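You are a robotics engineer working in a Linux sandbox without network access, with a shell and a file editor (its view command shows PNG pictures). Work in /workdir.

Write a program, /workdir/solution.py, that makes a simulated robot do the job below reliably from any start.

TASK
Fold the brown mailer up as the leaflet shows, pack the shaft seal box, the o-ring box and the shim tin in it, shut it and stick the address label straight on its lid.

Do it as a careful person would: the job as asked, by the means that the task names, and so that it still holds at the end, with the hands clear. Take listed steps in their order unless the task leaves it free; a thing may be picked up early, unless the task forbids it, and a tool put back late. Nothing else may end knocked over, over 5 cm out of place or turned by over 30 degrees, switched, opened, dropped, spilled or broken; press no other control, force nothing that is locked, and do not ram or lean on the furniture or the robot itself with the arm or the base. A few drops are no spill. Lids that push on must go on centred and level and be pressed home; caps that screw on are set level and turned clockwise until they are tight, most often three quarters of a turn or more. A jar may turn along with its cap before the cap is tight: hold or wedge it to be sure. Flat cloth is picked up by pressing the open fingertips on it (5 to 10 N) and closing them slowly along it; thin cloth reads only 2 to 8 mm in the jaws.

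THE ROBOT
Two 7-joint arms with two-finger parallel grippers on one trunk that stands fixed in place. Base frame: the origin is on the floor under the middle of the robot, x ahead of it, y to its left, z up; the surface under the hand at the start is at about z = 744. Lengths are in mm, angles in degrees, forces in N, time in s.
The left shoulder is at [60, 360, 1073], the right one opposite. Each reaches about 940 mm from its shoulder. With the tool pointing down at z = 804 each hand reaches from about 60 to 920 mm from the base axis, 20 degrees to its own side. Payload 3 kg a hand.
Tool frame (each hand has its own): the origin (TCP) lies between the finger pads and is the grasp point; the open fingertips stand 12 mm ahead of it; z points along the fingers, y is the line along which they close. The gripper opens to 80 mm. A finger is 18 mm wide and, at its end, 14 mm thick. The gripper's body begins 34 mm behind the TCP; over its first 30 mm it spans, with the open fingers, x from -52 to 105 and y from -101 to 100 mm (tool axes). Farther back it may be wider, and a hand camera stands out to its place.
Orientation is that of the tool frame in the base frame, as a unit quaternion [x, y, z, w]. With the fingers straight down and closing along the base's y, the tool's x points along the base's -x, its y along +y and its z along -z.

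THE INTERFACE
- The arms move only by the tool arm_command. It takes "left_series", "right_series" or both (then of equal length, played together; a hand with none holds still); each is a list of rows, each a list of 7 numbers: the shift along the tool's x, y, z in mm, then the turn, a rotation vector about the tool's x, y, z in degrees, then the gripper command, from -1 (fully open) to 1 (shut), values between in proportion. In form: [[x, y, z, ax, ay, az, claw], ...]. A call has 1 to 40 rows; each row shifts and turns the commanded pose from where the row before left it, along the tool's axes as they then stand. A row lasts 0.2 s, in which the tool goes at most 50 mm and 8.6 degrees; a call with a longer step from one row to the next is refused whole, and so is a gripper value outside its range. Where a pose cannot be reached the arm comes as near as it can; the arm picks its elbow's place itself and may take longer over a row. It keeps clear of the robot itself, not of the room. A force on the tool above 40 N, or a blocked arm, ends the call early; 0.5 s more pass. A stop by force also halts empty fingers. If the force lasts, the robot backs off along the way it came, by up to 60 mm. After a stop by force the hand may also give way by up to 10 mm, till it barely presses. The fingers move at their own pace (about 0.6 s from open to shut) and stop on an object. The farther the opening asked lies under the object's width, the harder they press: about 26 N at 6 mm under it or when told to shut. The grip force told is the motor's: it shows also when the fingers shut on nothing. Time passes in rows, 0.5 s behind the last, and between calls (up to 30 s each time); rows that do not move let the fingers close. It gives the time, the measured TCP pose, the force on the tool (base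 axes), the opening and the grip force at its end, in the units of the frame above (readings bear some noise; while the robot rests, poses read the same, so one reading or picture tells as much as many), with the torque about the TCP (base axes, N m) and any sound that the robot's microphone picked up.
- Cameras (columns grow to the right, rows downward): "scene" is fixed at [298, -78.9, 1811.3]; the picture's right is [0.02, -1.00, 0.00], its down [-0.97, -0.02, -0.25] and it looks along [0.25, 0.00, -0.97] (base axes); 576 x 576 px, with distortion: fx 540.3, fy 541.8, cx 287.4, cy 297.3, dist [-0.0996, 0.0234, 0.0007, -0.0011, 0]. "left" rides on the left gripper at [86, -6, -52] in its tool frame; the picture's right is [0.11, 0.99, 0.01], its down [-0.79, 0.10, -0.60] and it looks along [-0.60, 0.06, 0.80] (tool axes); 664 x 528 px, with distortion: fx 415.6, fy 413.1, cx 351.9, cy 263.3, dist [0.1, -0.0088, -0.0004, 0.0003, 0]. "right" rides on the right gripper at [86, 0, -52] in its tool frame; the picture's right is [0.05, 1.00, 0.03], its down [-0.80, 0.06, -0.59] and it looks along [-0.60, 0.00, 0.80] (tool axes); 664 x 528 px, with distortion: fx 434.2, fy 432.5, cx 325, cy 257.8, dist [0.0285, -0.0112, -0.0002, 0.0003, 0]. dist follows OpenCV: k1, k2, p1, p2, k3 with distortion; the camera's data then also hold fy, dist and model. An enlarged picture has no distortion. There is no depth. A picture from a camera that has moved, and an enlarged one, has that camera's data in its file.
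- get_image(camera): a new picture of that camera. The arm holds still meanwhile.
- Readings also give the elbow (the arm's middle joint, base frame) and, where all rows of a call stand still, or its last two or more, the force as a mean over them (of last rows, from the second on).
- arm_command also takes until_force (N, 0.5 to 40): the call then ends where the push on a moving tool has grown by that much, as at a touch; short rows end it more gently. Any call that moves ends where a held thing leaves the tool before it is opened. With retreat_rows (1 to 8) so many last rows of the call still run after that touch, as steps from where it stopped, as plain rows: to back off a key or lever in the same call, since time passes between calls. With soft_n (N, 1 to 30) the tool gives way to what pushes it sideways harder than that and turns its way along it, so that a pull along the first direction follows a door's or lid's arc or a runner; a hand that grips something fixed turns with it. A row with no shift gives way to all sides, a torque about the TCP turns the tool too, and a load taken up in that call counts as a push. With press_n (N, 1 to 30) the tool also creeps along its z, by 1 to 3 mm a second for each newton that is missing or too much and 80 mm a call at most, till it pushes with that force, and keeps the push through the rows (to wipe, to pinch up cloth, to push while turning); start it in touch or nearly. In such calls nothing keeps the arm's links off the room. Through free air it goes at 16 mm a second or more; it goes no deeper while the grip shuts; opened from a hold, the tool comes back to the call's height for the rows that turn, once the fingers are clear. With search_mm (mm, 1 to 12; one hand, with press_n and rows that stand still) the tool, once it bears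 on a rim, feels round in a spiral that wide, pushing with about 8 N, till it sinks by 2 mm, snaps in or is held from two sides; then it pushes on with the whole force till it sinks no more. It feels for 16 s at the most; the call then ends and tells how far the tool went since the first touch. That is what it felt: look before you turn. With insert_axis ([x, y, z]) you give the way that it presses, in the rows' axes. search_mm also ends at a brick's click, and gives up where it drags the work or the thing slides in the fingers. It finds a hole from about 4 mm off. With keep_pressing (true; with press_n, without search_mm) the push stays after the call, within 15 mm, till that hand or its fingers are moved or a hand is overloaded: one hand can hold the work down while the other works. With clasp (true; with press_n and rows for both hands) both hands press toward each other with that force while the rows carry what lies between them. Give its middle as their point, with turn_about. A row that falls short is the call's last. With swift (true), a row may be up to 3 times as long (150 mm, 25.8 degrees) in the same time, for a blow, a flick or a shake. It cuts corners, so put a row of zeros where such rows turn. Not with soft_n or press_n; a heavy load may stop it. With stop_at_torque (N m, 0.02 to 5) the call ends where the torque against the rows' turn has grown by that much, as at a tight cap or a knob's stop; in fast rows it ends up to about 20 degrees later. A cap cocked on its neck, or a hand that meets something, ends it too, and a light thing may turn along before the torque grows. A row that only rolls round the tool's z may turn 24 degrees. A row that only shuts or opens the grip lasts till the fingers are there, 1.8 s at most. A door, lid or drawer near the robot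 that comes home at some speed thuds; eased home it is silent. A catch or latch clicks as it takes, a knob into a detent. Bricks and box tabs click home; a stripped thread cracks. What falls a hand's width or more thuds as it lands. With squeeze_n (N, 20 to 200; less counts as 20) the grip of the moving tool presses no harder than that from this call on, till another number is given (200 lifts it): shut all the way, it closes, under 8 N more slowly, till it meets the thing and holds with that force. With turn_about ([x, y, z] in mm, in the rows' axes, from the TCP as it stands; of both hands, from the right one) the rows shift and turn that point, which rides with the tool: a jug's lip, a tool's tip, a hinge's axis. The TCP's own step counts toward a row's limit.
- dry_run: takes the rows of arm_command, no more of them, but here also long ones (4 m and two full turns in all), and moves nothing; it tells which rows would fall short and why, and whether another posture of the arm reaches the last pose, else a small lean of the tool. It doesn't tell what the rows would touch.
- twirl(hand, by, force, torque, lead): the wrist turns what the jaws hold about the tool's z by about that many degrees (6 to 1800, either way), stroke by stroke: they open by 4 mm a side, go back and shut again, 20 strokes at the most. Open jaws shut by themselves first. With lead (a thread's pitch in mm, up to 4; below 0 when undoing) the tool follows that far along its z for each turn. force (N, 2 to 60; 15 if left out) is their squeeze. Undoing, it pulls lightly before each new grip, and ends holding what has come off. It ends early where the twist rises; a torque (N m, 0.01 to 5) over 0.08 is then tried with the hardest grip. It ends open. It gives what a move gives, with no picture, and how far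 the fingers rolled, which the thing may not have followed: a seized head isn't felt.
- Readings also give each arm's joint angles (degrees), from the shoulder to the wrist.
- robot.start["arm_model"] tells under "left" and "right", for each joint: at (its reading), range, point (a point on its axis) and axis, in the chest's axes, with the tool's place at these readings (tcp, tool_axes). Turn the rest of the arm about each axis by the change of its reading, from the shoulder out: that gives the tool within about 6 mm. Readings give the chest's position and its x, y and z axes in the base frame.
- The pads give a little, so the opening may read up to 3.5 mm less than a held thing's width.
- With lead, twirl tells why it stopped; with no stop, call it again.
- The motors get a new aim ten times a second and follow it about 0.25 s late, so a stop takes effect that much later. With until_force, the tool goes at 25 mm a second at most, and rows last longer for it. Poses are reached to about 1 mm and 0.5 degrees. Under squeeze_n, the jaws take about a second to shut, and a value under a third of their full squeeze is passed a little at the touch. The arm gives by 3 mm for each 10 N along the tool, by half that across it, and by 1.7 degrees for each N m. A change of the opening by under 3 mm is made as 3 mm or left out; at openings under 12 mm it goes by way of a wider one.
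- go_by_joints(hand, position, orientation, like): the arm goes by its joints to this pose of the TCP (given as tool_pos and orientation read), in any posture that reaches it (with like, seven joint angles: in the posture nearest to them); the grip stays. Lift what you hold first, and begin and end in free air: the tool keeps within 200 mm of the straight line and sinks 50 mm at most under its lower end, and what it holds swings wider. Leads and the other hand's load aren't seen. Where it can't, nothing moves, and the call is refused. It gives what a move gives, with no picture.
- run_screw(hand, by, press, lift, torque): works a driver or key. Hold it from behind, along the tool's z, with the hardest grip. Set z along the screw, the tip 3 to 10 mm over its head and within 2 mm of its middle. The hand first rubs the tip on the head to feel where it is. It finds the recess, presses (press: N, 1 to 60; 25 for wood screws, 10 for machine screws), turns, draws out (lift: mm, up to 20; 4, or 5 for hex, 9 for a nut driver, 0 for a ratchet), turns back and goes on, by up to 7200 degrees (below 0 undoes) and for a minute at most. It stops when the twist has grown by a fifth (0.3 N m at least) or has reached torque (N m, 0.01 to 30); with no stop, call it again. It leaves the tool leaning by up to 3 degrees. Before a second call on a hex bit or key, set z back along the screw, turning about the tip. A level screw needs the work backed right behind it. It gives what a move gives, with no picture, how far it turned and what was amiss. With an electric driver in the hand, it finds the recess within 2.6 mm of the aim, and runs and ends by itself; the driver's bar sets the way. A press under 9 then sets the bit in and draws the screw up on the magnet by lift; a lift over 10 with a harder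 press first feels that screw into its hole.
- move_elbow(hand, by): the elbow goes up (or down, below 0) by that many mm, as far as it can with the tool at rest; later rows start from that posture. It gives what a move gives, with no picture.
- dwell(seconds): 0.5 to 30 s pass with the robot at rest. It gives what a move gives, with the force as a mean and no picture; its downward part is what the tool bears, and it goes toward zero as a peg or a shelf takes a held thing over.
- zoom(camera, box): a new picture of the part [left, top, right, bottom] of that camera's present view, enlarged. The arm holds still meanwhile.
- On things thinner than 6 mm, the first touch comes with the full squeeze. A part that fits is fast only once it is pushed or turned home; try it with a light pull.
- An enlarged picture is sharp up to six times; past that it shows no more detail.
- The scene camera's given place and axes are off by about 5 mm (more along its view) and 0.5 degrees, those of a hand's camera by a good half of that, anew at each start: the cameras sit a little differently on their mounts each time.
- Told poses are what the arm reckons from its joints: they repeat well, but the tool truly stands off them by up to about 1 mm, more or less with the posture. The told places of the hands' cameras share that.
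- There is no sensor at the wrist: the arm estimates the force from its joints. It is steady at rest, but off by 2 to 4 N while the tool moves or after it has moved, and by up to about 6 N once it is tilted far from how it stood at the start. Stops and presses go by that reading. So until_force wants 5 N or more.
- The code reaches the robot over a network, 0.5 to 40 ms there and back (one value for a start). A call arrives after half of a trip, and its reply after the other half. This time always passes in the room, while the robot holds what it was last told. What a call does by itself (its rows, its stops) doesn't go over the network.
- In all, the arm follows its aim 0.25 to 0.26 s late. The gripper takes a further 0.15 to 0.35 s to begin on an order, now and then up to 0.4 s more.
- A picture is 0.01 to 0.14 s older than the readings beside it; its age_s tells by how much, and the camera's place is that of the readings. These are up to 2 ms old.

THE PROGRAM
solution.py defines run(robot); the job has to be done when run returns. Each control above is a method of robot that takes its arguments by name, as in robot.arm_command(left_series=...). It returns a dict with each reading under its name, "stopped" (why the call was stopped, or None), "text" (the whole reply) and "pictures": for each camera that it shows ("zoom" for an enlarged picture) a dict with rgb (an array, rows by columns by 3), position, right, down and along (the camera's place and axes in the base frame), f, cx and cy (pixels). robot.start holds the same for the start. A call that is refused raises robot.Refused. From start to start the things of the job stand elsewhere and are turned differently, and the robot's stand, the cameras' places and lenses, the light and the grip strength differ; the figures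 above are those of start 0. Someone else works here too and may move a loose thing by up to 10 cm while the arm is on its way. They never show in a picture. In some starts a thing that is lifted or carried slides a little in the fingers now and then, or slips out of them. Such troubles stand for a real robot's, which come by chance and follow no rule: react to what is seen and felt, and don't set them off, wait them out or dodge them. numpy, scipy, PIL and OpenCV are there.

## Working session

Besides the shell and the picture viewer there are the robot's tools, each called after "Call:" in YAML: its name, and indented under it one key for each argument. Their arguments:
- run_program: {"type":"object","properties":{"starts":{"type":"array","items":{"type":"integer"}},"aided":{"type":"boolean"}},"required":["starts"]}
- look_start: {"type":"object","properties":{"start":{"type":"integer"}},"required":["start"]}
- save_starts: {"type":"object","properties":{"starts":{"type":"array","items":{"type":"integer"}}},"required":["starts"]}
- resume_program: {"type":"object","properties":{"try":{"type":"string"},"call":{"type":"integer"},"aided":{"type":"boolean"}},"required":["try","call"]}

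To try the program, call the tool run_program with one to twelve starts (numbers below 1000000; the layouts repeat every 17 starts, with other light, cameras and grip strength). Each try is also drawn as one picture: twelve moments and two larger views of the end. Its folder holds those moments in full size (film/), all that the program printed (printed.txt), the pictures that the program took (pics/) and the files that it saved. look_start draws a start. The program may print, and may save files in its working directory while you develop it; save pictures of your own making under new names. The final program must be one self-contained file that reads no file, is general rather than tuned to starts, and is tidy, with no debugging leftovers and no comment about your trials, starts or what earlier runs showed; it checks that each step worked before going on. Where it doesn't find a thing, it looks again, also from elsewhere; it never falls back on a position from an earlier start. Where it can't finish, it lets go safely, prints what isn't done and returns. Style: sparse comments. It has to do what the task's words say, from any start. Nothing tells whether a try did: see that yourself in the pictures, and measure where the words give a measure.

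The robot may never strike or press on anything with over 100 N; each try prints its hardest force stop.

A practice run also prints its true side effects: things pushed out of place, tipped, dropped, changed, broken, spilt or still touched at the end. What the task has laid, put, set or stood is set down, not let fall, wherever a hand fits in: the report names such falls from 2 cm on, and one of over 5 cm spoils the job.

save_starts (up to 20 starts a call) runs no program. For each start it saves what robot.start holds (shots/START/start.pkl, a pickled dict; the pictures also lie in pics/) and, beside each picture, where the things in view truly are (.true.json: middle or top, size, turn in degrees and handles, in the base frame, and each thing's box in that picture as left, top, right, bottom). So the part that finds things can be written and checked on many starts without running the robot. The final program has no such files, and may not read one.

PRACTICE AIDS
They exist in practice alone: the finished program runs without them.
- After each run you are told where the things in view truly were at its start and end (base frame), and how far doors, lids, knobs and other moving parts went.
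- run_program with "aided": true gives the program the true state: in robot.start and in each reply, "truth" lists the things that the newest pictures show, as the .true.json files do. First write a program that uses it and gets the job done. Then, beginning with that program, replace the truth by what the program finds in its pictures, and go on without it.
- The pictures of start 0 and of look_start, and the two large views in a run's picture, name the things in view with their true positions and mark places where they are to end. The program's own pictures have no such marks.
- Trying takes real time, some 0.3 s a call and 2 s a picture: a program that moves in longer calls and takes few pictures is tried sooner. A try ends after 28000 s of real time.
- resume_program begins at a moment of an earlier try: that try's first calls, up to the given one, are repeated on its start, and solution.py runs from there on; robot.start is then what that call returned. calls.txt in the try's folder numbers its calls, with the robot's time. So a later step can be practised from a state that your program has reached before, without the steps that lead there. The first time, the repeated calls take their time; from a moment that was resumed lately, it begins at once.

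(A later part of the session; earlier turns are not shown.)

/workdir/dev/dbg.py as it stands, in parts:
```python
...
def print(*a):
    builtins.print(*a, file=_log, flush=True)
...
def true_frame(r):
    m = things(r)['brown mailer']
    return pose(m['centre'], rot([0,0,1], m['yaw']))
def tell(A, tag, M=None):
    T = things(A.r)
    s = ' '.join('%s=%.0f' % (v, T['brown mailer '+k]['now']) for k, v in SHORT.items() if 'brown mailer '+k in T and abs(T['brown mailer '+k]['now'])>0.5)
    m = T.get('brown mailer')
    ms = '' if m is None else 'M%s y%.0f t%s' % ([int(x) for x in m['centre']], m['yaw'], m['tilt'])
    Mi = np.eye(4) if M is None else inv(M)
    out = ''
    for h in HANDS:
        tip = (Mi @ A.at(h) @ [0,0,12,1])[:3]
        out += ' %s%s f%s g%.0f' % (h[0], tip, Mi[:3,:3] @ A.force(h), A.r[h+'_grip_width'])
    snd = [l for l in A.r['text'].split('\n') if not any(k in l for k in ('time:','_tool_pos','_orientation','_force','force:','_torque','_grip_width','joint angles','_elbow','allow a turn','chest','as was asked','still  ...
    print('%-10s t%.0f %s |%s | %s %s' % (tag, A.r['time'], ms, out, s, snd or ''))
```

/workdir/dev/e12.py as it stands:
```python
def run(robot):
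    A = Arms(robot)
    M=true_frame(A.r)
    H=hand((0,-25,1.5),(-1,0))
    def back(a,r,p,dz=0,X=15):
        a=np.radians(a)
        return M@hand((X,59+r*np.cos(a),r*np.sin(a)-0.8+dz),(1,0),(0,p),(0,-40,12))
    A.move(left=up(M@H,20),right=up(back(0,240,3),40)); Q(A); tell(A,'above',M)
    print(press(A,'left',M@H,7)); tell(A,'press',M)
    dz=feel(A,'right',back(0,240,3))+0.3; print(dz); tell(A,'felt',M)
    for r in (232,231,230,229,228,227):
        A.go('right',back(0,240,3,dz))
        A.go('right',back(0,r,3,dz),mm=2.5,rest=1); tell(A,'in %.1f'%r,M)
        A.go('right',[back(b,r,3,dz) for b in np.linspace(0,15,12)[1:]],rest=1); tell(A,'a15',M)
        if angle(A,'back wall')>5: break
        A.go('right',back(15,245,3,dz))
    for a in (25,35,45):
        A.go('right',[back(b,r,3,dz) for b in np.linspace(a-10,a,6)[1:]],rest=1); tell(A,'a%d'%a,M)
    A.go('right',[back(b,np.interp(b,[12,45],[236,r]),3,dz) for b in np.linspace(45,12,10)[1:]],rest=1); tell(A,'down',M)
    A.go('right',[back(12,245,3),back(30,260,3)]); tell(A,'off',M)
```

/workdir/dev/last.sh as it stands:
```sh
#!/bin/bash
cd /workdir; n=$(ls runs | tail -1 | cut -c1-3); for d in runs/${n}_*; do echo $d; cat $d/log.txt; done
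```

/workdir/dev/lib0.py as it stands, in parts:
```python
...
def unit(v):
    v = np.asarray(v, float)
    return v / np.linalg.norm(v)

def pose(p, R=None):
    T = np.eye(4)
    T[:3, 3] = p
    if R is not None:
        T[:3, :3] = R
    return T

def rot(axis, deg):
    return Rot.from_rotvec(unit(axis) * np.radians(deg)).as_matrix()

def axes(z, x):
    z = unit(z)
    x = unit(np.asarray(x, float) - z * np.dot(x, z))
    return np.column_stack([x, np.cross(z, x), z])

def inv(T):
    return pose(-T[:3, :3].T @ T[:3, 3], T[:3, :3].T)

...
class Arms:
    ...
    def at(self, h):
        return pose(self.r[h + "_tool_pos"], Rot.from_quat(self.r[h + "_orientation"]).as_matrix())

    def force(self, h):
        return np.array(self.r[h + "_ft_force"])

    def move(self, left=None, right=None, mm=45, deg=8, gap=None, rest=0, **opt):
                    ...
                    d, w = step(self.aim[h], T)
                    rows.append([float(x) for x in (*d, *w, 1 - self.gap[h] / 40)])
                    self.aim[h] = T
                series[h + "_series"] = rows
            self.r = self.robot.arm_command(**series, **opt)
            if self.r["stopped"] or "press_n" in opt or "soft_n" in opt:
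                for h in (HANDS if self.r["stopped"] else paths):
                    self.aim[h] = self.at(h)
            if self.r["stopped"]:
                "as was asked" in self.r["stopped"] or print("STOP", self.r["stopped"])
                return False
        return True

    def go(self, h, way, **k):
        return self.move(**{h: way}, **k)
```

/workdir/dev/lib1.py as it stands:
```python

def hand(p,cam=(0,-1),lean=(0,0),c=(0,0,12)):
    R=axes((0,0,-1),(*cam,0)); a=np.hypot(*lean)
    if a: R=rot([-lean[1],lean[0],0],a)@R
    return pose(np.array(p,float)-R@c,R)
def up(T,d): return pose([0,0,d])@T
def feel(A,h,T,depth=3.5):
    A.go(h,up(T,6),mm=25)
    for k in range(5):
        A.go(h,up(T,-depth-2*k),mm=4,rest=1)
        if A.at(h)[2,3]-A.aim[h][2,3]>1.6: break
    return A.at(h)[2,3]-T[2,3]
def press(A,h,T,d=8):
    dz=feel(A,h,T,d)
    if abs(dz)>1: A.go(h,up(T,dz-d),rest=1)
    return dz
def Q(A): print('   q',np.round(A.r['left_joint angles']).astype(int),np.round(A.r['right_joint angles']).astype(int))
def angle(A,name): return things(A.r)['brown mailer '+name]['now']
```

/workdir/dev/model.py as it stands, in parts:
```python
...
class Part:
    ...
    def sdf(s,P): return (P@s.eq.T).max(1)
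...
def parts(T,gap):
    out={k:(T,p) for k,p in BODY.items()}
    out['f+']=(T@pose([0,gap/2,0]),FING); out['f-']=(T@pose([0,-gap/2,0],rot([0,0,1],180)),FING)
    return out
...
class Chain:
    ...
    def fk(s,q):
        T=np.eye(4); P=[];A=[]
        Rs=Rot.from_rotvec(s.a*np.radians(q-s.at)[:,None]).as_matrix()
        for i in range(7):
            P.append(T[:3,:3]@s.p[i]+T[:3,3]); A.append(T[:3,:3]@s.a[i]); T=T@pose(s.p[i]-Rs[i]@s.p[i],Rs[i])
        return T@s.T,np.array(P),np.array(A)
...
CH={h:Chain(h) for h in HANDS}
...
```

```bash
/workdir/dev/last.sh
```

```text
runs/021_start14
   q [ 20  34  18 121 -22  28 -29] [ 26  71   0  43   1  69 -69]
above      t11 M[518, -5, 746] y-85 t0 | l[ -0.2 -24.9  21.2] f[-1.4 -1.5  1.1] g80 r[ 26.7 244.6  47.9] f[-1.1 -0.4  1.2] g80 |  ['right hand out of reach, approached as far as the arm can: row 12 (row 12: the arm would meet the other arm; short by 19.0 mm and 0.0 degrees)']
-0.10000000000002274
press      t14 M[518, -5, 746] y-85 t0 | l[  0.1 -24.1   1.4] f[-6.5 -4.3 17.4] g80 r[ 26.8 244.7  48.2] f[-1.1  0.5  0.5] g80 |  
3.023007333227315
felt       t16 M[518, -5, 746] y-85 t0 | l[  0.1 -24.1   1.4] f[-6.5 -4.3 17.5] g80 r[ 26.2 244.2   4. ] f[-0.8 -0.3  0.4] g80 |  
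in 232.0   t19 M[518, -5, 746] y-85 t0 | l[  0.1 -24.1   1.4] f[-6.4 -4.1 17.3] g80 r[ 26.4 236.7  10.6] f[-0.  -2.5  1. ] g80 |  
a15        t22 M[518, -5, 746] y-85 t0 | l[  0.1 -24.1   1.4] f[-6.4 -4.3 17.7] g80 r[ 26.5 229.1  71. ] f[-0.3  0.8  0.1] g80 |  
in 231.0   t25 M[518, -6, 746] y-85 t0 | l[  0.2 -24.1   1.4] f[-6.1 -4.  17.4] g80 r[ 26.  236.   10.9] f[0.1 1.8 0.2] g80 |  
a15        t28 M[518, -6, 746] y-85 t0 | l[  0.2 -24.    1.4] f[-6.2 -4.2 17.5] g80 r[ 26.5 228.2  70.7] f[ 0.2 -1.2  0.9] g80 |  
in 230.0   t31 M[518, -6, 746] y-85 t0 | l[  0.2 -24.    1.4] f[-6.1 -4.  17.3] g80 r[ 26.2 234.5  11.5] f[-0.5  0.2 -1.5] g80 |  
a15        t34 M[518, -6, 746] y-85 t0 | l[  0.2 -24.    1.4] f[-5.7 -3.6 16.6] g80 r[ 26.3 226.8  70.2] f[-0.7  0.5  0.1] g80 |  
in 229.0   t38 M[518, -6, 746] y-85 t0 | l[  0.3 -24.    1.4] f[-6.  -3.9 17.3] g80 r[ 26.5 234.1  11.3] f[-0.6 -0.7 -0.4] g80 |  
a15        t41 M[518, -6, 746] y-85 t0 | l[  0.3 -24.    1.4] f[-5.9 -3.8 17.3] g80 r[ 26.5 226.1  70. ] f[-0.3 -1.3  0.3] g80 |  
in 228.0   t44 M[518, -6, 746] y-85 t0 | l[  0.3 -24.    1.4] f[-5.7 -3.7 17.2] g80 r[ 26.3 232.7  10.9] f[-1.   0.9 -0.7] g80 |  
a15        t47 M[518, -6, 746] y-85 t0 | l[  0.3 -24.    1.4] f[-5.8 -3.8 17.3] g80 r[ 26.2 225.2  70.3] f[ 0.9 -1.3 -1.6] g80 |  
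in 227.0   t51 M[518, -6, 746] y-85 t0 | l[  0.4 -23.9   1.4] f[-5.7 -3.8 17.1] g80 r[ 26.7 231.7  10.9] f[-1.  -0.2  0.9] g80 |  
a15        t54 M[518, -6, 746] y-85 t0 | l[  0.4 -23.9   1.4] f[-5.7 -3.8 17.2] g80 r[ 26.5 223.8  70.1] f[-0.9 -0.2  0.5] g80 |  
a25        t57 M[518, -6, 746] y-85 t0 | l[  0.4 -23.9   1.4] f[-5.7 -3.8 17.4] g80 r[ 26.8 209.9 107.4] f[-1.9  2.   0.1] g80 |  
a35        t58 M[518, -6, 746] y-85 t0 | l[  0.4 -23.9   1.4] f[-5.4 -3.5 17. ] g80 r[ 26.  190.1 140.8] f[-0.9 -0.2  0.7] g80 |  
a45        t60 M[518, -6, 746] y-85 t0 | l[  0.4 -23.9   1.4] f[-5.2 -3.2 16.4] g80 r[ 26.4 164.9 171.7] f[-0.4  0.2 -0.7] g80 |  
down       t63 M[518, -6, 746] y-85 t0 | l[  0.4 -23.9   1.4] f[-5.2 -3.5 16.8] g80 r[ 26.1 234.9  60.5] f[-0.5 -1.3  1.3] g80 |  
off        t64 M[518, -6, 746] y-85 t0 | l[  0.4 -23.9   1.4] f[-5.8 -3.4 17.2] g80 r[ 27.1 229.4 138. ] f[ 0.2 -0.7 -0.4] g80 |  
```

```bash
cd /workdir && cat >> dev/model.py <<'EOF'
def armgap(ql,qr):
    ql,qr=np.array(ql,float),np.array(qr,float)
    A,B=CH['left'].balls(ql),CH['right'].balls(qr); a,b=parts(CH['left'].fk(ql)[0],80),parts(CH['right'].fk(qr)[0],80)
    D=(np.linalg.norm(A[:,None,:3]-B[None,:,:3],axis=2)-A[:,None,3]-B[None,:,3]); i,j=np.unravel_index(D.argmin(),D.shape); out=[(round(D.min()),i//6,j//6)]
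    for balls,ps in ((A,b),(B,a)):
        for k,(Tp,p) in ps.items():
            d=(p.sdf(np.c_[balls[:,:3],np.ones(len(balls))]@inv(Tp).T)-balls[:,3]); out.append((round(d.min()),k,d.argmin()//6))
    return sorted(out,key=lambda x:x[0])[:2]
EOF
python3 -c "
import sys; sys.path.insert(0,'dev')
from model import *
print(armgap([20,34,18,121,-22,28,-29],[26,71,0,43,1,69,-69]))"
python3 - <<'EOF'
s=open('/workdir/dev/lib0.py').read()
s=s.replace('''            if self.r["stopped"]:
                "as''','''            for h in paths:
                if h + " hand out of reach" in self.r["text"]:
                    self.aim[h] = self.at(h); print("SHORT", [l for l in self.r["text"].split("\\n") if "out of reach" in l])
            if self.r["stopped"]:
                "as''')
open('/workdir/dev/lib0.py','w').write(s)
s=open('/workdir/dev/e12.py').read()
s=s.replace("H=hand((0,-25,1.5),(-1,0))","H=hand((10,-25,1.5),(-1,0),(-20,0),(9,0,12))").replace("X=15","X=25")
open('/workdir/dev/e12.py','w').write(s)
s=open('/workdir/dev/dbg.py').read()
s=s.replace("'stopped in'","'stopped in','out of reach'").replace("""    print('%-10s t%.0f %s |%s | %s %s' % (tag, A.r['time'], ms, out, s, snd or ''))""","""    print(' '.join(('%s t%.0f %s |%s | %s %s' % (tag, A.r['time'], ms, out, s, snd or '')).replace(',','').replace('[ ','[').replace('[ ','[').split()))""").replace("Mi[:3,:3] @ A.force(h)","np.round(Mi[:3,:3] @ A.force(h)).astype(int)")
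open('/workdir/dev/dbg.py','w').write(s)
EOF
cat dev/lib0.py dev/dbg.py dev/lib1.py dev/e12.py > solution.py
```

```text
[(30, np.int64(5), np.int64(3)), (82, 'l7', np.int64(3))]
```

Call:
resume_program:
  try: "019_start14"
  call: 5
  aided: true

```text
start 14: the program ran to its end; ended at 86 s after 38 calls; force stops 0; side effects: so mailer is still touched; so mailer front is still touched; picture: runs/022_start14/film.png
truly, at the start (base frame, mm): brown mailer middle [509.0, -57.0, 746.0], turned -81.0 degrees; shaft seal box middle [648.0, 323.0, 754.0], turned 12.0 degrees; brown mailer inside top [512.0, -56.0, 747.0], turned -81.0 degrees; o-ring box middle [796.0, 110.0, 752.0], turned 170.0 degrees; shim tin middle [636.0, 228.0, 753.0], turned 161.0 degrees; address label middle [618.0, -300.0, 819.0], turned -106.0 degrees; label feeder middle [656.0, -311.0, 782.0], turned -106.0 degrees; brown mailer right inner wall middle [539.0, -249.0, 746.0], turned to 0.0 degrees (shut 90.0, open 0.0); brown mailer right wall top middle [533.0, -215.0, 746.0], turned to 0.0 degrees (shut 90.0, open 0.0); brown mailer right outer wall middle [528.0, -180.0, 746.0], turned to -0.0 degrees (shut 90.0, open 0.0); brown mailer right back ear middle [615.0, -158.0, 746.0], turned to 0.0 degrees (shut 90.0, open 0.0); brown mailer right front ear middle [439.0, -186.0, 746.0], turned to -0.0 degrees (shut 90.0, open 0.0); brown mailer right lid wing middle [703.0, -133.0, 746.0], turned to 0.0 degrees (shut 90.0, open 0.0); brown mailer back wall middle [598.0, -43.0, 746.0], turned to -0.0 degrees (shut 90.0, open 0.0); brown mailer left inner wall middle [478.0, 135.0, 746.0], turned to 0.0 degrees (shut 90.0, open 0.0); brown mailer front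 wall middle [419.0, -71.0, 746.0], turned to 0.0 degrees (shut 90.0, open 0.0)
truly, at the end (base frame, mm): brown mailer middle [519.0, -6.0, 746.0], turned -85.0 degrees; shaft seal box middle [648.0, 323.0, 754.0], turned 12.0 degrees; o-ring box middle [797.0, 114.0, 752.0], turned 170.0 degrees; shim tin middle [636.0, 228.0, 753.0], turned 161.0 degrees; address label middle [618.0, -300.0, 819.0], turned -106.0 degrees; brown mailer front wall middle [429.0, -13.0, 746.0], turned to -0.0 degrees (shut 90.0, open 0.0); brown mailer tuck flap middle [782.0, 17.0, 746.0], turned to 0.0 degrees (shut 90.0, open 0.0); brown mailer lid middle [697.0, 10.0, 746.0], turned to 0.0 degrees (shut 90.0, open 0.0); brown mailer right outer wall middle [529.0, -130.0, 746.0], turned to 0.0 degrees (shut 90.0, open 0.0); brown mailer back wall middle [609.0, 2.0, 746.0], turned to -0.0 degrees (shut 90.0, open 0.0); brown mailer right front ear middle [440.0, -129.0, 746.0], turned to 0.0 degrees (shut 90.0, open 0.0); brown mailer right lid wing middle [707.0, -95.0, 746.0], turned to 0.0 degrees (shut 90.0, open 0.0); brown mailer left outer wall middle [508.0, 119.0, 746.0], turned to 0.0 degrees (shut 90.0, open 0.0); brown mailer right wall top middle [532.0, -165.0, 746.0], turned to 0.0 degrees (shut 90.0, open 0.0); brown mailer left lid wing middle [689.0, 115.0, 746.0], turned to 0.0 degrees (shut 90.0, open 0.0); brown mailer left back ear middle [598.0, 118.0, 746.0], turned to 0.0 degrees (shut 90.0, open 0.0)
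truly, parts that move: brown mailer right inner wall turns from 90 (shut) to 0 (open) degrees: 0 at the start, 0 to 0 on the way, 0 at the end; brown mailer right wall top turns from 90 (shut) to 0 (open) degrees: 0 at the start, 0 to 0 on the way, 0 at the end; brown mailer right outer wall turns from 90 (shut) to 0 (open) degrees: -0 at the start, -0 to -0 on the way, 0 at the end; brown mailer right back ear turns from 90 (shut) to 0 (open) degrees: 0 at the start, 0 to 0 on the way, 0 at the end; brown mailer right front ear turns from 90 (shut) to 0 (open) degrees: -0 at the start, -0 to -0 on the way, 0 at the end; brown mailer right lid wing turns from 90 (shut) to 0 (open) degrees: 0 at the start, 0 to 0 on the way, 0 at the end; brown mailer back wall turns from 90 (shut) to 0 (open) degrees: -0 at the start, -0 to -0 on the way, -0 at the end; brown mailer left inner wall turns from 90 (shut) to 0 (open) degrees: 0 at the start, 0 to 0 on the way, 0 at the end
```

```bash
/workdir/dev/last.sh
```

```text
runs/022_start14
SHORT ['right hand out of reach, approached as far as the arm can: row 12 (row 12: the arm is stretched; short by 7.0 mm and 0.0 degrees)']
   q [  6  38  30 128 -14   7 -43] [ 26  79   0  30   1  75 -69]
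above t12 M[518 -5 746] y-85 t0 | l[18.8 -25.1 24.6] f[-2 0 2] g80 r[28.6 252.7 42.4] f[-1 0 1] g80 |
-0.05449273936199006
press t14 M[518 -5 746] y-85 t0 | l[18.8 -24.2 4.5] f[-4 -5 18] g80 r[28.9 253. 43.3] f[-1 0 -1] g80 |
SHORT ['right hand out of reach, approached as far as the arm can: row 1 (row 1: the arm is stretched; short by 10.0 mm and 0.0 degrees)']
SHORT ['right hand out of reach, approached as far as the arm can: row 3 (row 3: the arm is stretched; short by 5.0 mm and 0.0 degrees)']
SHORT ['right hand out of reach, approached as far as the arm can: row 3 (row 3: the arm is stretched; short by 5.0 mm and 0.0 degrees)']
SHORT ['right hand out of reach, approached as far as the arm can: row 2 (row 2: the arm is stretched; short by 4.0 mm and 0.0 degrees)']
SHORT ['right hand out of reach, approached as far as the arm can: row 2 (row 2: the arm is stretched; short by 4.0 mm and 0.0 degrees)']
SHORT ['right hand out of reach, approached as far as the arm can: row 2 (row 2: the arm is stretched; short by 5.0 mm and 0.0 degrees)']
10.023007333227316
felt t20 M[518 -6 746] y-85 t0 | l[18.8 -24.2 4.5] f[-4 -5 18] g80 r[28.4 250.5 11. ] f[1 1 0] g80 |
SHORT ['right hand out of reach, approached as far as the arm can: row 1 (row 1: the arm is stretched; short by 9.0 mm and 0.0 degrees)']
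in 232.0 t22 M[518 -6 746] y-85 t0 | l[18.9 -24.1 4.5] f[-4 -5 18] g80 r[25.9 249.5 11.6] f[0 1 -1] g80 |
a15 t25 M[518 -6 746] y-85 t0 | l[19. -24.1 4.5] f[-4 -5 18] g80 r[25.4 243.6 71.4] f[0 0 0] g80 |
SHORT ['right hand out of reach, approached as far as the arm can: row 1 (row 1: the arm is stretched; short by 11.0 mm and 0.0 degrees)']
in 231.0 t31 M[518 -6 746] y-85 t0 | l[19. -24.1 4.5] f[-4 -5 18] g80 r[24.4 248.5 11.7] f[0 -1 2] g80 |
a15 t34 M[518 -6 746] y-85 t0 | l[19. -24.1 4.5] f[-4 -5 18] g80 r[23.9 241.2 71. ] f[0 0 1] g80 |
SHORT ['right hand out of reach, approached as far as the arm can: row 1 (row 1: the arm is stretched; short by 31.0 mm and 0.0 degrees)']
in 230.0 t42 M[518 -6 746] y-85 t0 | l[19. -24. 4.5] f[-4 -5 18] g80 r[24.6 248. 11.2] f[-1 0 0] g80 |
a15 t45 M[518 -6 746] y-85 t0 | l[19. -24. 4.5] f[-4 -5 18] g80 r[24.7 240.1 71. ] f[-1 0 0] g80 |
SHORT ['right hand out of reach, approached as far as the arm can: row 1 (row 1: the arm is stretched; short by 21.0 mm and 0.0 degrees)']
in 229.0 t51 M[518 -6 746] y-85 t0 | l[19.1 -24. 4.5] f[-4 -4 18] g80 r[25.7 246.1 11.7] f[-1 0 1] g80 |
a15 t54 M[518 -6 746] y-85 t0 | l[19.1 -23.9 4.5] f[-4 -5 18] g80 r[24.9 238.4 70.7] f[-1 0 0] g80 |
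SHORT ['right hand out of reach, approached as far as the arm can: row 1 (row 1: the arm is stretched; short by 21.0 mm and 0.0 degrees)']
in 228.0 t61 M[519 -6 746] y-85 t0 | l[19.1 -23.9 4.5] f[-4 -5 18] g80 r[24.2 247.8 12.1] f[-1 0 1] g80 |
a15 t64 M[519 -6 746] y-85 t0 | l[19.1 -23.9 4.5] f[-4 -4 18] g80 r[23.5 239.6 70.7] f[-1 -1 0] g80 |
SHORT ['right hand out of reach, approached as far as the arm can: row 1 (row 1: the arm is stretched; short by 33.0 mm and 0.0 degrees)']
in 227.0 t74 M[519 -6 746] y-85 t0 | l[19.2 -23.9 4.5] f[-5 -4 18] g80 r[24. 246.2 12.6] f[1 1 0] g80 |
a15 t76 M[519 -6 746] y-85 t0 | l[19.2 -23.9 4.5] f[-5 -4 18] g80 r[23.5 238.5 71.5] f[-1 0 0] g80 |
a25 t79 M[519 -6 746] y-85 t0 | l[19.2 -23.8 4.5] f[-5 -4 18] g80 r[23.9 225. 108.4] f[-1 0 0] g80 |
a35 t81 M[519 -6 746] y-85 t0 | l[19.2 -23.8 4.5] f[-5 -4 18] g80 r[24.1 205.7 142.3] f[1 -1 0] g80 |
a45 t83 M[519 -6 746] y-85 t0 | l[19.2 -23.8 4.5] f[-5 -4 18] g80 r[23.4 180.2 173.2] f[-1 0 0] g80 |
down t85 M[519 -6 746] y-85 t0 | l[19.2 -23.8 4.5] f[-4 -3 17] g80 r[24.1 250.1 60.9] f[0 -1 0] g80 |
SHORT ['right hand out of reach, approached as far as the arm can: row 1 (row 1: the arm is stretched; short by 8.0 mm and 0.0 degrees)']
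off t86 M[519 -6 746] y-85 t0 | l[19.2 -23.8 4.5] f[-4 -3 17] g80 r[24.3 253.1 58.8] f[0 0 0] g80 |
```

```bash
cd /workdir && cat > dev/e12.py <<'EOF'
def run(robot):
    A = Arms(robot)
    M=true_frame(A.r)
    H=hand((5,-25,1.5),(-1,0),(-18,0),(9,0,12))
    n=unit((0.34,0.94,0))
    def back(a,d,p,dz=0):
        q=np.array([0,59,0])+rot([1,0,0],a)@(np.array([100,223.3-59,0])+d*n)
        return M@hand(q+[0,0,dz-0.8],(n[1],-n[0]),p*n[:2],(0,-40,12))
    A.move(left=up(M@H,20),right=up(back(0,7,3),40)); Q(A); tell(A,'above',M)
    print(press(A,'left',M@H,7)); tell(A,'press',M)
    dz=feel(A,'right',back(0,7,3))+0.3; print(dz); tell(A,'felt',M)
    for r in (-1.5,-2.5,-3.5,-4.5,-6):
        A.go('right',back(0,7,3,dz))
        A.go('right',back(0,r,3,dz),mm=2.5,rest=1); tell(A,'in %.1f'%r,M)
        A.go('right',[back(b,r,3,dz) for b in np.linspace(0,15,10)[1:]],rest=1); tell(A,'a15',M)
        if angle(A,'back wall')>5: break
        A.go('right',back(15,12,3,dz))
    else: return
    for a in (30,45,60):
        A.go('right',[back(b,r,3,dz) for b in np.linspace(a-15,a,6)[1:]],rest=1); tell(A,'a%d'%a,M)
    A.go('right',[back(b,np.interp(b,[15,60],[3,r]),3,dz) for b in np.linspace(60,15,10)[1:]],rest=1); tell(A,'down',M)
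    A.go('right',[back(15,12,3),up(back(15,12,3),60)]); tell(A,'off',M)
EOF
cat dev/lib0.py dev/dbg.py dev/lib1.py dev/e12.py > solution.py
```

```text
(no output)
```

Call:
resume_program:
  try: "019_start14"
  call: 5
  aided: true

```text
start 14: the program ran to its end; ended at 29 s after 13 calls; force stops 0; side effects: so mailer is still touched; so mailer front is still touched; picture: runs/023_start14/film.png
truly, at the start (base frame, mm): brown mailer middle [509.0, -57.0, 746.0], turned -81.0 degrees; shaft seal box middle [648.0, 323.0, 754.0], turned 12.0 degrees; brown mailer inside top [512.0, -56.0, 747.0], turned -81.0 degrees; o-ring box middle [796.0, 110.0, 752.0], turned 170.0 degrees; shim tin middle [636.0, 228.0, 753.0], turned 161.0 degrees; address label middle [618.0, -300.0, 819.0], turned -106.0 degrees; label feeder middle [656.0, -311.0, 782.0], turned -106.0 degrees; brown mailer right inner wall middle [539.0, -249.0, 746.0], turned to 0.0 degrees (shut 90.0, open 0.0); brown mailer right wall top middle [533.0, -215.0, 746.0], turned to 0.0 degrees (shut 90.0, open 0.0); brown mailer right outer wall middle [528.0, -180.0, 746.0], turned to -0.0 degrees (shut 90.0, open 0.0); brown mailer right back ear middle [615.0, -158.0, 746.0], turned to 0.0 degrees (shut 90.0, open 0.0); brown mailer right front ear middle [439.0, -186.0, 746.0], turned to -0.0 degrees (shut 90.0, open 0.0); brown mailer right lid wing middle [703.0, -133.0, 746.0], turned to 0.0 degrees (shut 90.0, open 0.0); brown mailer back wall middle [598.0, -43.0, 746.0], turned to -0.0 degrees (shut 90.0, open 0.0); brown mailer left inner wall middle [478.0, 135.0, 746.0], turned to 0.0 degrees (shut 90.0, open 0.0); brown mailer front wall middle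 [419.0, -71.0, 746.0], turned to 0.0 degrees (shut 90.0, open 0.0)
truly, at the end (base frame, mm): brown mailer middle [518.0, -6.0, 746.0], turned -85.0 degrees; shaft seal box middle [648.0, 323.0, 754.0], turned 12.0 degrees; o-ring box middle [797.0, 113.0, 752.0], turned 170.0 degrees; shim tin middle [636.0, 228.0, 753.0], turned 161.0 degrees; address label middle [618.0, -300.0, 819.0], turned -106.0 degrees; brown mailer front wall middle [428.0, -13.0, 746.0], turned to -0.0 degrees (shut 90.0, open 0.0); brown mailer right lid wing middle [702.0, -96.0, 779.0], turned to 1.2 degrees (shut 90.0, open 0.0); brown mailer back wall middle [608.0, 2.0, 753.0], turned to 14.1 degrees (shut 90.0, open 0.0); brown mailer right outer wall middle [528.0, -130.0, 746.0], turned to 0.0 degrees (shut 90.0, open 0.0); brown mailer lid middle [693.0, 9.0, 778.0], turned to 3.2 degrees (shut 90.0, open 0.0); brown mailer right front ear middle [439.0, -129.0, 746.0], turned to 0.0 degrees (shut 90.0, open 0.0); brown mailer tuck flap middle [774.0, 15.0, 803.0], turned to 0.0 degrees (shut 90.0, open 0.0); brown mailer left outer wall middle [508.0, 119.0, 746.0], turned to 0.0 degrees (shut 90.0, open 0.0); brown mailer right wall top middle [531.0, -165.0, 746.0], turned to 0.0 degrees (shut 90.0, open 0.0); brown mailer right back ear middle [616.0, -114.0, 753.0], turned to 0.0 degrees (shut 90.0, open 0.0); brown mailer left back ear middle [597.0, 117.0, 753.0], turned to 0.0 degrees (shut 90.0, open 0.0)
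truly, parts that move: brown mailer right inner wall turns from 90 (shut) to 0 (open) degrees: 0 at the start, 0 to 0 on the way, 0 at the end; brown mailer right wall top turns from 90 (shut) to 0 (open) degrees: 0 at the start, 0 to 0 on the way, 0 at the end; brown mailer right outer wall turns from 90 (shut) to 0 (open) degrees: -0 at the start, -0 to -0 on the way, 0 at the end; brown mailer right back ear turns from 90 (shut) to 0 (open) degrees: 0 at the start, 0 to 0 on the way, 0 at the end; brown mailer right front ear turns from 90 (shut) to 0 (open) degrees: -0 at the start, -0 to -0 on the way, 0 at the end; brown mailer right lid wing turns from 90 (shut) to 0 (open) degrees: 0 at the start, 0 to 4.9 on the way, 1.2 at the end; brown mailer back wall turns from 90 (shut) to 0 (open) degrees: -0 at the start, -0 to 48.1 on the way, 14.1 at the end; brown mailer left inner wall turns from 90 (shut) to 0 (open) degrees: 0 at the start, 0 to 0 on the way, 0 at the end
```

```bash
/workdir/dev/last.sh
```

```text
runs/023_start14
   q [  7  37  29 128 -14   8 -42] [ 24  51  -2  82   4  50 -55]
above t11 M[518 -5 746] y-85 t0 | l[14.2 -25.5 24.4] f[-1 -1 1] g80 r[88.4 190.9 41.6] f[0 0 1] g80 |
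-0.1938311449163166
press t13 M[518 -5 746] y-85 t0 | l[13.6 -24.5 4.1] f[-5 -5 18] g80 r[88.6 190.7 40.6] f[-2 0 0] g80 |
-0.2769926667726395
felt t15 M[518 -5 746] y-85 t0 | l[13.6 -24.5 4.1] f[-4 -4 17] g80 r[88.3 191.6 0.7] f[0 -3 5] g80 |
in -1.5 t18 M[518 -5 746] y-85 t0 | l[13.7 -24.5 4. ] f[-5 -5 18] g80 r[87.3 186.1 1.1] f[2 6 -1] g80 |
a15 t20 M[518 -6 746] y-85 t0 | l[13.7 -24.5 4. ] f[-5 -5 18] g80 r[87. 180.1 43.5] f[1 7 1] g80 | B=9 lid=9 wR=5
a30 t22 M[518 -6 746] y-85 t0 | l[13.7 -24.5 4.1] f[-5 -5 18] g80 r[87. 163.1 82.9] f[1 6 1] g80 | B=20 lid=15 wR=5
a45 t24 M[518 -6 746] y-85 t0 | l[13.7 -24.5 4.1] f[-5 -5 18] g80 r[86.9 137.8 116.8] f[2 4 2] g80 | B=33 lid=17 wR=4
a60 t25 M[518 -6 746] y-85 t0 | l[13.7 -24.5 4.1] f[-4 -5 18] g80 r[86.7 103.3 143.9] f[2 4 3] g80 | B=48 lid=17 wR=4
down t28 M[518 -6 746] y-85 t0 | l[13.7 -24.5 4.1] f[-4 -5 17] g80 r[87.2 182.1 43.9] f[0 -1 1] g80 | B=14 lid=3 wR=1
off t29 M[518 -6 746] y-85 t0 | l[13.7 -24.5 4.1] f[-4 -5 17] g80 r[90.7 189.9 106.1] f[0 -1 -1] g80 | B=14 lid=3 wR=1
```

```bash
cd /workdir && cat > dev/e13.py <<'EOF'
def run(robot):
    A = Arms(robot)
    M=true_frame(A.r)
    # far finger is +y for camera toward -X
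    H=hand((-5,95,1.5),(-1,0),(-18,4.5),(9,54,12))
    tip=8
    def scoop(a,r,p,X=50):
        q=np.array([0,59,0])+rot([1,0,0],-tip)@(np.array([X,-118,0])+rot([1,0,0],-a)@[0,-r,0])
        return M@hand(q,(1,0),(8,-p),(0,40,12))
    A.go('left',up(A.aim['left'],30))
    A.move(left=up(M@H,25),right=[M@hand((170,20,130),(1,0)),up(scoop(0,75,32),40)]); Q(A); tell(A,'above',M)
    A.go('left',up(M@H,-7),mm=5,rest=1); tell(A,'press',M)
    A.go('right',scoop(-7,75,32)); A.go('right',scoop(-7,56,32),mm=4); tell(A,'in',M); Q(A)
    a0=-7
    for a in (0,8,16,25,45,65,80):
        A.go('right',[scoop(b,np.interp(b,[0,40],[56,49]),np.interp(b,[40,80],[32,10])) for b in np.linspace(a0,a,4)[1:]],rest=1); tell(A,'a%d'%a,M); a0=a
    A.go('right',[scoop(b,49,np.interp(b,[30,80],[25,10])) for b in np.linspace(80,25,7)[1:]]); tell(A,'back',M)
    A.go('left',up(M@H,15),mm=8); tell(A,'free',M)
    def grip(a, r=48, X=35):
        a=np.radians(a); d=np.array([0,-np.cos(a),np.sin(a)])
        return M@pose(np.array([X,-59,0])+r*d, axes(-d,(1,0,0)))
    M=true_frame(A.r)
    A.move(left=[up(A.aim['left'],70),M@hand((-230,0,150),(-1,0))],right=grip(62)); tell(A,'straddle',M); Q(A)
    A.go('right',grip(62),gap=0,rest=4); tell(A,'pinch',M)
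    A.go('right',[grip(x) for x in np.linspace(62,126,10)[1:]], rest=2); tell(A,'over',M); Q(A)
    A.r=robot.dwell(seconds=6)
    A.go('right',[grip(x) for x in np.linspace(126,74,8)[1:]]); tell(A,'back',M)
    A.go('right',grip(74),gap=40,rest=3); A.go('right',grip(74,120)); tell(A,'done',M)
EOF
cat dev/lib0.py dev/dbg.py dev/lib1.py dev/e13.py > solution.py; tail -1 runs/023_start14/calls.txt
```

```text
18 29.0 s arm_command
```

Call:
resume_program:
  try: "023_start14"
  call: 18
  aided: true

```text
start 14: the program ran to its end; ended at 70 s after 21 calls; force stops 0; side effects: none; picture: runs/024_start14/film.png
truly, at the start (base frame, mm): brown mailer middle [509.0, -57.0, 746.0], turned -81.0 degrees; shaft seal box middle [648.0, 323.0, 754.0], turned 12.0 degrees; brown mailer inside top [512.0, -56.0, 747.0], turned -81.0 degrees; o-ring box middle [796.0, 110.0, 752.0], turned 170.0 degrees; shim tin middle [636.0, 228.0, 753.0], turned 161.0 degrees; address label middle [618.0, -300.0, 819.0], turned -106.0 degrees; label feeder middle [656.0, -311.0, 782.0], turned -106.0 degrees; brown mailer right inner wall middle [539.0, -249.0, 746.0], turned to 0.0 degrees (shut 90.0, open 0.0); brown mailer right wall top middle [533.0, -215.0, 746.0], turned to 0.0 degrees (shut 90.0, open 0.0); brown mailer right outer wall middle [528.0, -180.0, 746.0], turned to -0.0 degrees (shut 90.0, open 0.0); brown mailer right back ear middle [615.0, -158.0, 746.0], turned to 0.0 degrees (shut 90.0, open 0.0); brown mailer right front ear middle [439.0, -186.0, 746.0], turned to -0.0 degrees (shut 90.0, open 0.0); brown mailer right lid wing middle [703.0, -133.0, 746.0], turned to 0.0 degrees (shut 90.0, open 0.0); brown mailer back wall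 middle [598.0, -43.0, 746.0], turned to -0.0 degrees (shut 90.0, open 0.0); brown mailer left inner wall middle [478.0, 135.0, 746.0], turned to 0.0 degrees (shut 90.0, open 0.0); brown mailer front wall middle [419.0, -71.0, 746.0], turned to 0.0 degrees (shut 90.0, open 0.0)
truly, at the end (base frame, mm): brown mailer middle [518.0, -6.0, 746.0], turned -85.0 degrees; shaft seal box middle [648.0, 323.0, 754.0], turned 12.0 degrees; brown mailer inside top [522.0, -5.0, 747.0], turned -85.0 degrees; o-ring box middle [797.0, 113.0, 752.0], turned 170.0 degrees; shim tin middle [636.0, 228.0, 753.0], turned 161.0 degrees; address label middle [618.0, -300.0, 819.0], turned -106.0 degrees; brown mailer front wall middle [428.0, -13.0, 746.0], turned to 0.0 degrees (shut 90.0, open 0.0); brown mailer right front ear middle [439.0, -129.0, 746.0], turned to 0.0 degrees (shut 90.0, open 0.0); brown mailer left inner wall middle [503.0, 188.0, 747.0], turned to -0.0 degrees (shut 90.0, open 0.0); brown mailer left wall top middle [505.0, 154.0, 746.0], turned to -0.0 degrees (shut 90.0, open 0.0); brown mailer right outer wall middle [528.0, -130.0, 746.0], turned to 0.5 degrees (shut 90.0, open 0.0); brown mailer left outer wall middle [508.0, 119.0, 746.0], turned to 0.4 degrees (shut 90.0, open 0.0); brown mailer left front ear middle [420.0, 103.0, 746.0], turned to 0.0 degrees (shut 90.0, open 0.0); brown mailer right wall top middle [531.0, -165.0, 746.0], turned to -0.0 degrees (shut 90.0, open 0.0); brown mailer left back ear middle [598.0, 117.0, 750.0], turned to 0.0 degrees (shut 90.0, open 0.0); brown mailer back wall middle [608.0, 1.0, 750.0], turned to 8.4 degrees (shut 90.0, open 0.0)
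truly, parts that move: brown mailer right inner wall turns from 90 (shut) to 0 (open) degrees: 0 at the start, 0 to 0 on the way, 0 at the end; brown mailer right wall top turns from 90 (shut) to 0 (open) degrees: 0 at the start, 0 to 0 on the way, -0 at the end; brown mailer right outer wall turns from 90 (shut) to 0 (open) degrees: -0 at the start, -0 to 0.8 on the way, 0.5 at the end; brown mailer right back ear turns from 90 (shut) to 0 (open) degrees: 0 at the start, 0 to 0 on the way, 0 at the end; brown mailer right front ear turns from 90 (shut) to 0 (open) degrees: -0 at the start, -0 to -0 on the way, 0 at the end; brown mailer right lid wing turns from 90 (shut) to 0 (open) degrees: 0 at the start, 0 to 4.9 on the way, 1.2 at the end; brown mailer back wall turns from 90 (shut) to 0 (open) degrees: -0 at the start, -0 to 48.1 on the way, 8.4 at the end; brown mailer left inner wall turns from 90 (shut) to 0 (open) degrees: 0 at the start, 0 to 0 on the way, -0 at the end
```

```bash
/workdir/dev/last.sh
```

```text
runs/024_start14
   q [ -1  44  34 116 -13  21 -50] [100  29 -59 158 -20 -25 -23]
above t33 M[518 -5 746] y-85 t0 | l[3.2 41.1 25.8] f[-1 0 1] g80 r[50.7 -97.9 88.7] f[-2 -1 0] g80 | B=14 lid=3
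press t35 M[519 -6 749] y-85 t3 | l[3.3 42.1 5.7] f[-6 -9 25] g79 r[50.5 -98.6 89. ] f[-2 0 0] g80 | B=3 lid=3 Lo=1 Ro=1
in t37 M[519 -6 749] y-85 t3 | l[3.5 42.4 5.7] f[-4 -8 25] g79 r[50.4 -80.3 39.6] f[-2 0 -1] g80 | B=3 lid=3 Lo=1 Ro=1
   q [  1  46  31 116 -14  17 -49] [ 89  40 -49 152 -21 -31 -20]
a0 t39 M[519 -6 749] y-85 t3 | l[3.5 42.4 5.7] f[-4 -8 25] g79 r[50.3 -79.8 46.2] f[-1 0 -2] g80 | B=3 lid=3 Lo=1 Ro=1
a8 t40 M[519 -6 749] y-85 t3 | l[3.6 42.5 5.7] f[-4 -7 24] g79 r[50.6 -76.6 53.9] f[-2 1 0] g80 | B=3 lid=3 Lo=1 Ro=1
a16 t41 M[519 -6 749] y-85 t3 | l[3.6 42.5 5.7] f[-4 -8 25] g79 r[50.8 -72.7 60.2] f[-2 -2 -1] g80 | B=3 lid=3 Lo=1 Ro=1
a25 t43 M[519 -6 749] y-85 t3 | l[3.6 42.5 5.7] f[-4 -8 24] g79 r[50.3 -67.7 66.4] f[-1 0 -1] g80 | B=3 lid=3 Lo=1 Ro=1
a45 t44 M[519 -6 749] y-85 t3 | l[3.6 42.6 5.6] f[-4 -8 25] g79 r[50.4 -52.7 76.1] f[-3 0 -1] g80 | B=3 lid=3 Lo=1 Ro=1
a65 t46 M[519 -6 749] y-85 t3 | l[3.6 42.6 5.6] f[-4 -8 25] g79 r[49.6 -34.2 76. ] f[-1 -2 -1] g80 | B=3 lid=3 Lo=1 Ro=1
a80 t48 M[519 -6 749] y-85 t3 | l[3.7 42.7 5.6] f[-4 -8 25] g79 r[49.4 -19.6 72.9] f[1 -2 -1] g80 | B=3 lid=3 Lo=1 Ro=1
back t49 M[519 -6 749] y-85 t3 | l[3.5 42.6 5.4] f[-3 -8 25] g79 r[49.8 -61.8 61.2] f[-2 0 0] g80 | B=3 lid=3 Lo=1 Ro=1
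free t50 M[519 -6 749] y-85 t3 | l[2.5 41.2 16.1] f[0 0 1] g80 r[49.9 -61.6 60.3] f[-1 0 0] g80 | B=7 lid=3 Lo=1 Ro=1
straddle t52 M[518 -6 746] y-85 t0 | l[-230.3 -0.7 142.5] f[-1 0 0] g80 r[33.8 -74.5 32.7] f[-1 -1 -1] g80 | B=8
   q [-24   2  42 145  -2  33 -66] [ 91  38 -52 145 -37 -15  -6]
pinch t55 M[518 -6 746] y-85 t0 | l[-230.3 -0.1 142.7] f[-1 0 0] g80 r[33.8 -74.7 32.7] f[-1 -1 -1] g0 | B=8
over t58 M[518 -6 746] y-85 t0 | l[-230.5 -0.2 142.9] f[0 0 0] g80 r[33.9 -37.6 29.3] f[2 -1 0] g0 | B=8
   q [-24   2  42 145  -2  33 -66] [ 13  43  21 101   2  70 -64]
back t66 M[518 -6 746] y-85 t0 | l[-230.2 -0.3 142.8] f[0 0 2] g80 r[33.5 -67.8 34.9] f[-3 0 1] g0 | B=8
done t70 M[518 -6 746] y-85 t0 | l[-230.4 -0.3 142.7] f[0 -1 0] g80 r[34.9 -89.4 104.1] f[-1 0 0] g40 | B=8
```

```bash
cd /workdir && cat > dev/f1.py <<'EOF'

def arc(f,a,b,step=8):
    return [f(x) for x in np.linspace(a,b,1+max(1,int(np.ceil(abs(b-a)/step))))[1:]]
def crease_back(A):
    M=true_frame(A.r)
    H=hand((5,-45,1.5),(-1,0),(-18,0),(9,0,12))
    n=unit((0.34,0.94,0)); dz=0
    def back(a,d,p=3):
        q=np.array([0,59,0])+rot([1,0,0],a)@(np.array([100,223.3-59,0])+d*n)
        return M@hand(q+[0,0,dz-0.8],(n[1],-n[0]),p*n[:2],(0,-40,12))
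    A.move(left=up(M@H,20),right=up(back(0,7),30))
    press(A,'left',M@H,7); tell(A,'press',M)
    dz=feel(A,'right',back(0,7))+0.3
    A.go('right',[back(0,7),back(0,-1.5)],mm=2.5); tell(A,'in',M)
    A.go('right',arc(lambda a:back(a,-1.5),0,10,2)+arc(lambda a:back(a,-1.5),10,70,5),rest=3); tell(A,'top',M)
    A.go('right',arc(lambda a:back(a,np.interp(a,[30,60],[3,-1.5])),70,30,5)+[back(30,15),up(back(30,15),60)]); tell(A,'off',M)
    A.go('left',up(M@H,25))
def front_wall(A):
    M=true_frame(A.r)
    H=lambda p:hand((-5,98,1.5),(-1,0),(-18,p),(9,54,12))
    def scoop(y,z,p,X=55):
        return M@hand((X,y,z),(1,0),(0,-p),(0,40,12))
    def sc(a):
        r=np.interp(a,[20,45],[56,49])
        return scoop(-59-r*np.cos(np.radians(a)),r*np.sin(np.radians(a)),np.interp(a,[40,80],[28,10]))
    A.move(left=up(M@H(8),45),right=[M@hand((190,20,150),(1,0)),scoop(-135,70,28)]); Q(A); tell(A,'above',M)
    A.go('left',up(M@H(8),-4),mm=7,rest=1); tell(A,'press',M)
    A.go('right',[scoop(-135,9,28),scoop(-115,9,28)],mm=15); tell(A,'in',M); Q(A)
    A.go('right',sc(20),mm=5); tell(A,'under',M)
    A.go('left',up(M@H(-0.5),-7),deg=1.5,rest=1); tell(A,'flat',M)
    a0=20
    for a in (35,55,80):
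        A.go('right',arc(sc,a0,a),rest=1); tell(A,'a%d'%a,M); a0=a
    A.go('right',arc(sc,80,30)); tell(A,'back',M)
    A.go('left',up(M@H(0),30),mm=8); tell(A,'free',M)
    def grip(a, r=48, X=35):
        a=np.radians(a); d=np.array([0,-np.cos(a),np.sin(a)])
        return M@pose(np.array([X,-59,0])+r*d, axes(-d,(1,0,0)))
    M=true_frame(A.r)
    A.move(left=[up(A.aim['left'],70),M@hand((-230,0,150),(-1,0))],right=grip(62)); tell(A,'straddle',M); Q(A)
    A.go('right',grip(62),gap=0,rest=4); tell(A,'pinch',M)
    A.go('right',arc(grip,62,126), rest=2); tell(A,'over',M); Q(A)
    A.r=A.robot.dwell(seconds=6)
    A.go('right',arc(grip,126,74)); tell(A,'back',M)
    A.go('right',grip(74),gap=40,rest=3); A.go('right',grip(74,120)); tell(A,'done',M)
EOF
cat > dev/e13.py <<'EOF'
def run(robot):
    A = Arms(robot)
    crease_back(A); front_wall(A)
EOF
cat dev/lib0.py dev/dbg.py dev/lib1.py dev/f1.py dev/e13.py > solution.py
```

```text
(no output)
```

Call:
resume_program:
  try: "019_start14"
  call: 5
  aided: true

```text
start 14: the program ran to its end; ended at 62 s after 26 calls; force stops 0; side effects: none; picture: runs/025_start14/film.png
truly, at the start (base frame, mm): brown mailer middle [509.0, -57.0, 746.0], turned -81.0 degrees; shaft seal box middle [648.0, 323.0, 754.0], turned 12.0 degrees; brown mailer inside top [512.0, -56.0, 747.0], turned -81.0 degrees; o-ring box middle [796.0, 110.0, 752.0], turned 170.0 degrees; shim tin middle [636.0, 228.0, 753.0], turned 161.0 degrees; address label middle [618.0, -300.0, 819.0], turned -106.0 degrees; label feeder middle [656.0, -311.0, 782.0], turned -106.0 degrees; brown mailer right inner wall middle [539.0, -249.0, 746.0], turned to 0.0 degrees (shut 90.0, open 0.0); brown mailer right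 wall top middle [533.0, -215.0, 746.0], turned to 0.0 degrees (shut 90.0, open 0.0); brown mailer right outer wall middle [528.0, -180.0, 746.0], turned to -0.0 degrees (shut 90.0, open 0.0); brown mailer right back ear middle [615.0, -158.0, 746.0], turned to 0.0 degrees (shut 90.0, open 0.0); brown mailer right front ear middle [439.0, -186.0, 746.0], turned to -0.0 degrees (shut 90.0, open 0.0); brown mailer right lid wing middle [703.0, -133.0, 746.0], turned to 0.0 degrees (shut 90.0, open 0.0); brown mailer back wall middle [598.0, -43.0, 746.0], turned to -0.0 degrees (shut 90.0, open 0.0); brown mailer left inner wall middle [478.0, 135.0, 746.0], turned to 0.0 degrees (shut 90.0, open 0.0); brown mailer front wall middle [419.0, -71.0, 746.0], turned to 0.0 degrees (shut 90.0, open 0.0)
truly, at the end (base frame, mm): brown mailer middle [521.0, -8.0, 756.0], turned -84.0 degrees; shaft seal box middle [648.0, 323.0, 754.0], turned 12.0 degrees; brown mailer inside top [525.0, -8.0, 757.0], turned -84.0 degrees; o-ring box middle [799.0, 122.0, 752.0], turned 169.0 degrees; shim tin middle [636.0, 228.0, 753.0], turned 161.0 degrees; address label middle [618.0, -300.0, 819.0], turned -106.0 degrees; brown mailer front wall middle [457.0, -15.0, 798.0], turned to 69.1 degrees (shut 90.0, open 0.0); brown mailer right front ear middle [469.0, -130.0, 797.0], turned to 0.0 degrees (shut 90.0, open 0.0); brown mailer left inner wall middle [501.0, 185.0, 757.0], turned to -0.0 degrees (shut 90.0, open 0.0); brown mailer left front ear middle [445.0, 101.0, 797.0], turned to 0.0 degrees (shut 90.0, open 0.0); brown mailer right outer wall middle [534.0, -133.0, 757.0], turned to 0.2 degrees (shut 90.0, open 0.0); brown mailer left wall top middle [504.0, 151.0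, 757.0], turned to -0.0 degrees (shut 90.0, open 0.0); brown mailer left outer wall middle [508.0, 116.0, 757.0], turned to 0.3 degrees (shut 90.0, open 0.0); brown mailer right wall top middle [537.0, -167.0, 757.0], turned to 0.0 degrees (shut 90.0, open 0.0); brown mailer right inner wall middle [541.0, -201.0, 757.0], turned to 0.0 degrees (shut 90.0, open 0.0); brown mailer left back ear middle [596.0, 116.0, 746.0], turned to 0.1 degrees (shut 90.0, open 0.0)
truly, parts that move: brown mailer right inner wall turns from 90 (shut) to 0 (open) degrees: 0 at the start, 0 to 0 on the way, 0 at the end; brown mailer right wall top turns from 90 (shut) to 0 (open) degrees: 0 at the start, 0 to 0 on the way, 0 at the end; brown mailer right outer wall turns from 90 (shut) to 0 (open) degrees: -0 at the start, -0 to 0.7 on the way, 0.2 at the end; brown mailer right back ear turns from 90 (shut) to 0 (open) degrees: 0 at the start, 0 to 0.1 on the way, 0.1 at the end; brown mailer right front ear turns from 90 (shut) to 0 (open) degrees: -0 at the start, -0 to -0 on the way, 0 at the end; brown mailer right lid wing turns from 90 (shut) to 0 (open) degrees: 0 at the start, 0 to 4.3 on the way, 1.3 at the end; brown mailer back wall turns from 90 (shut) to 0 (open) degrees: -0 at the start, -0 to 58.9 on the way, 10.1 at the end; brown mailer left inner wall turns from 90 (shut) to 0 (open) degrees: 0 at the start, 0 to 0 on the way, -0 at the end
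```

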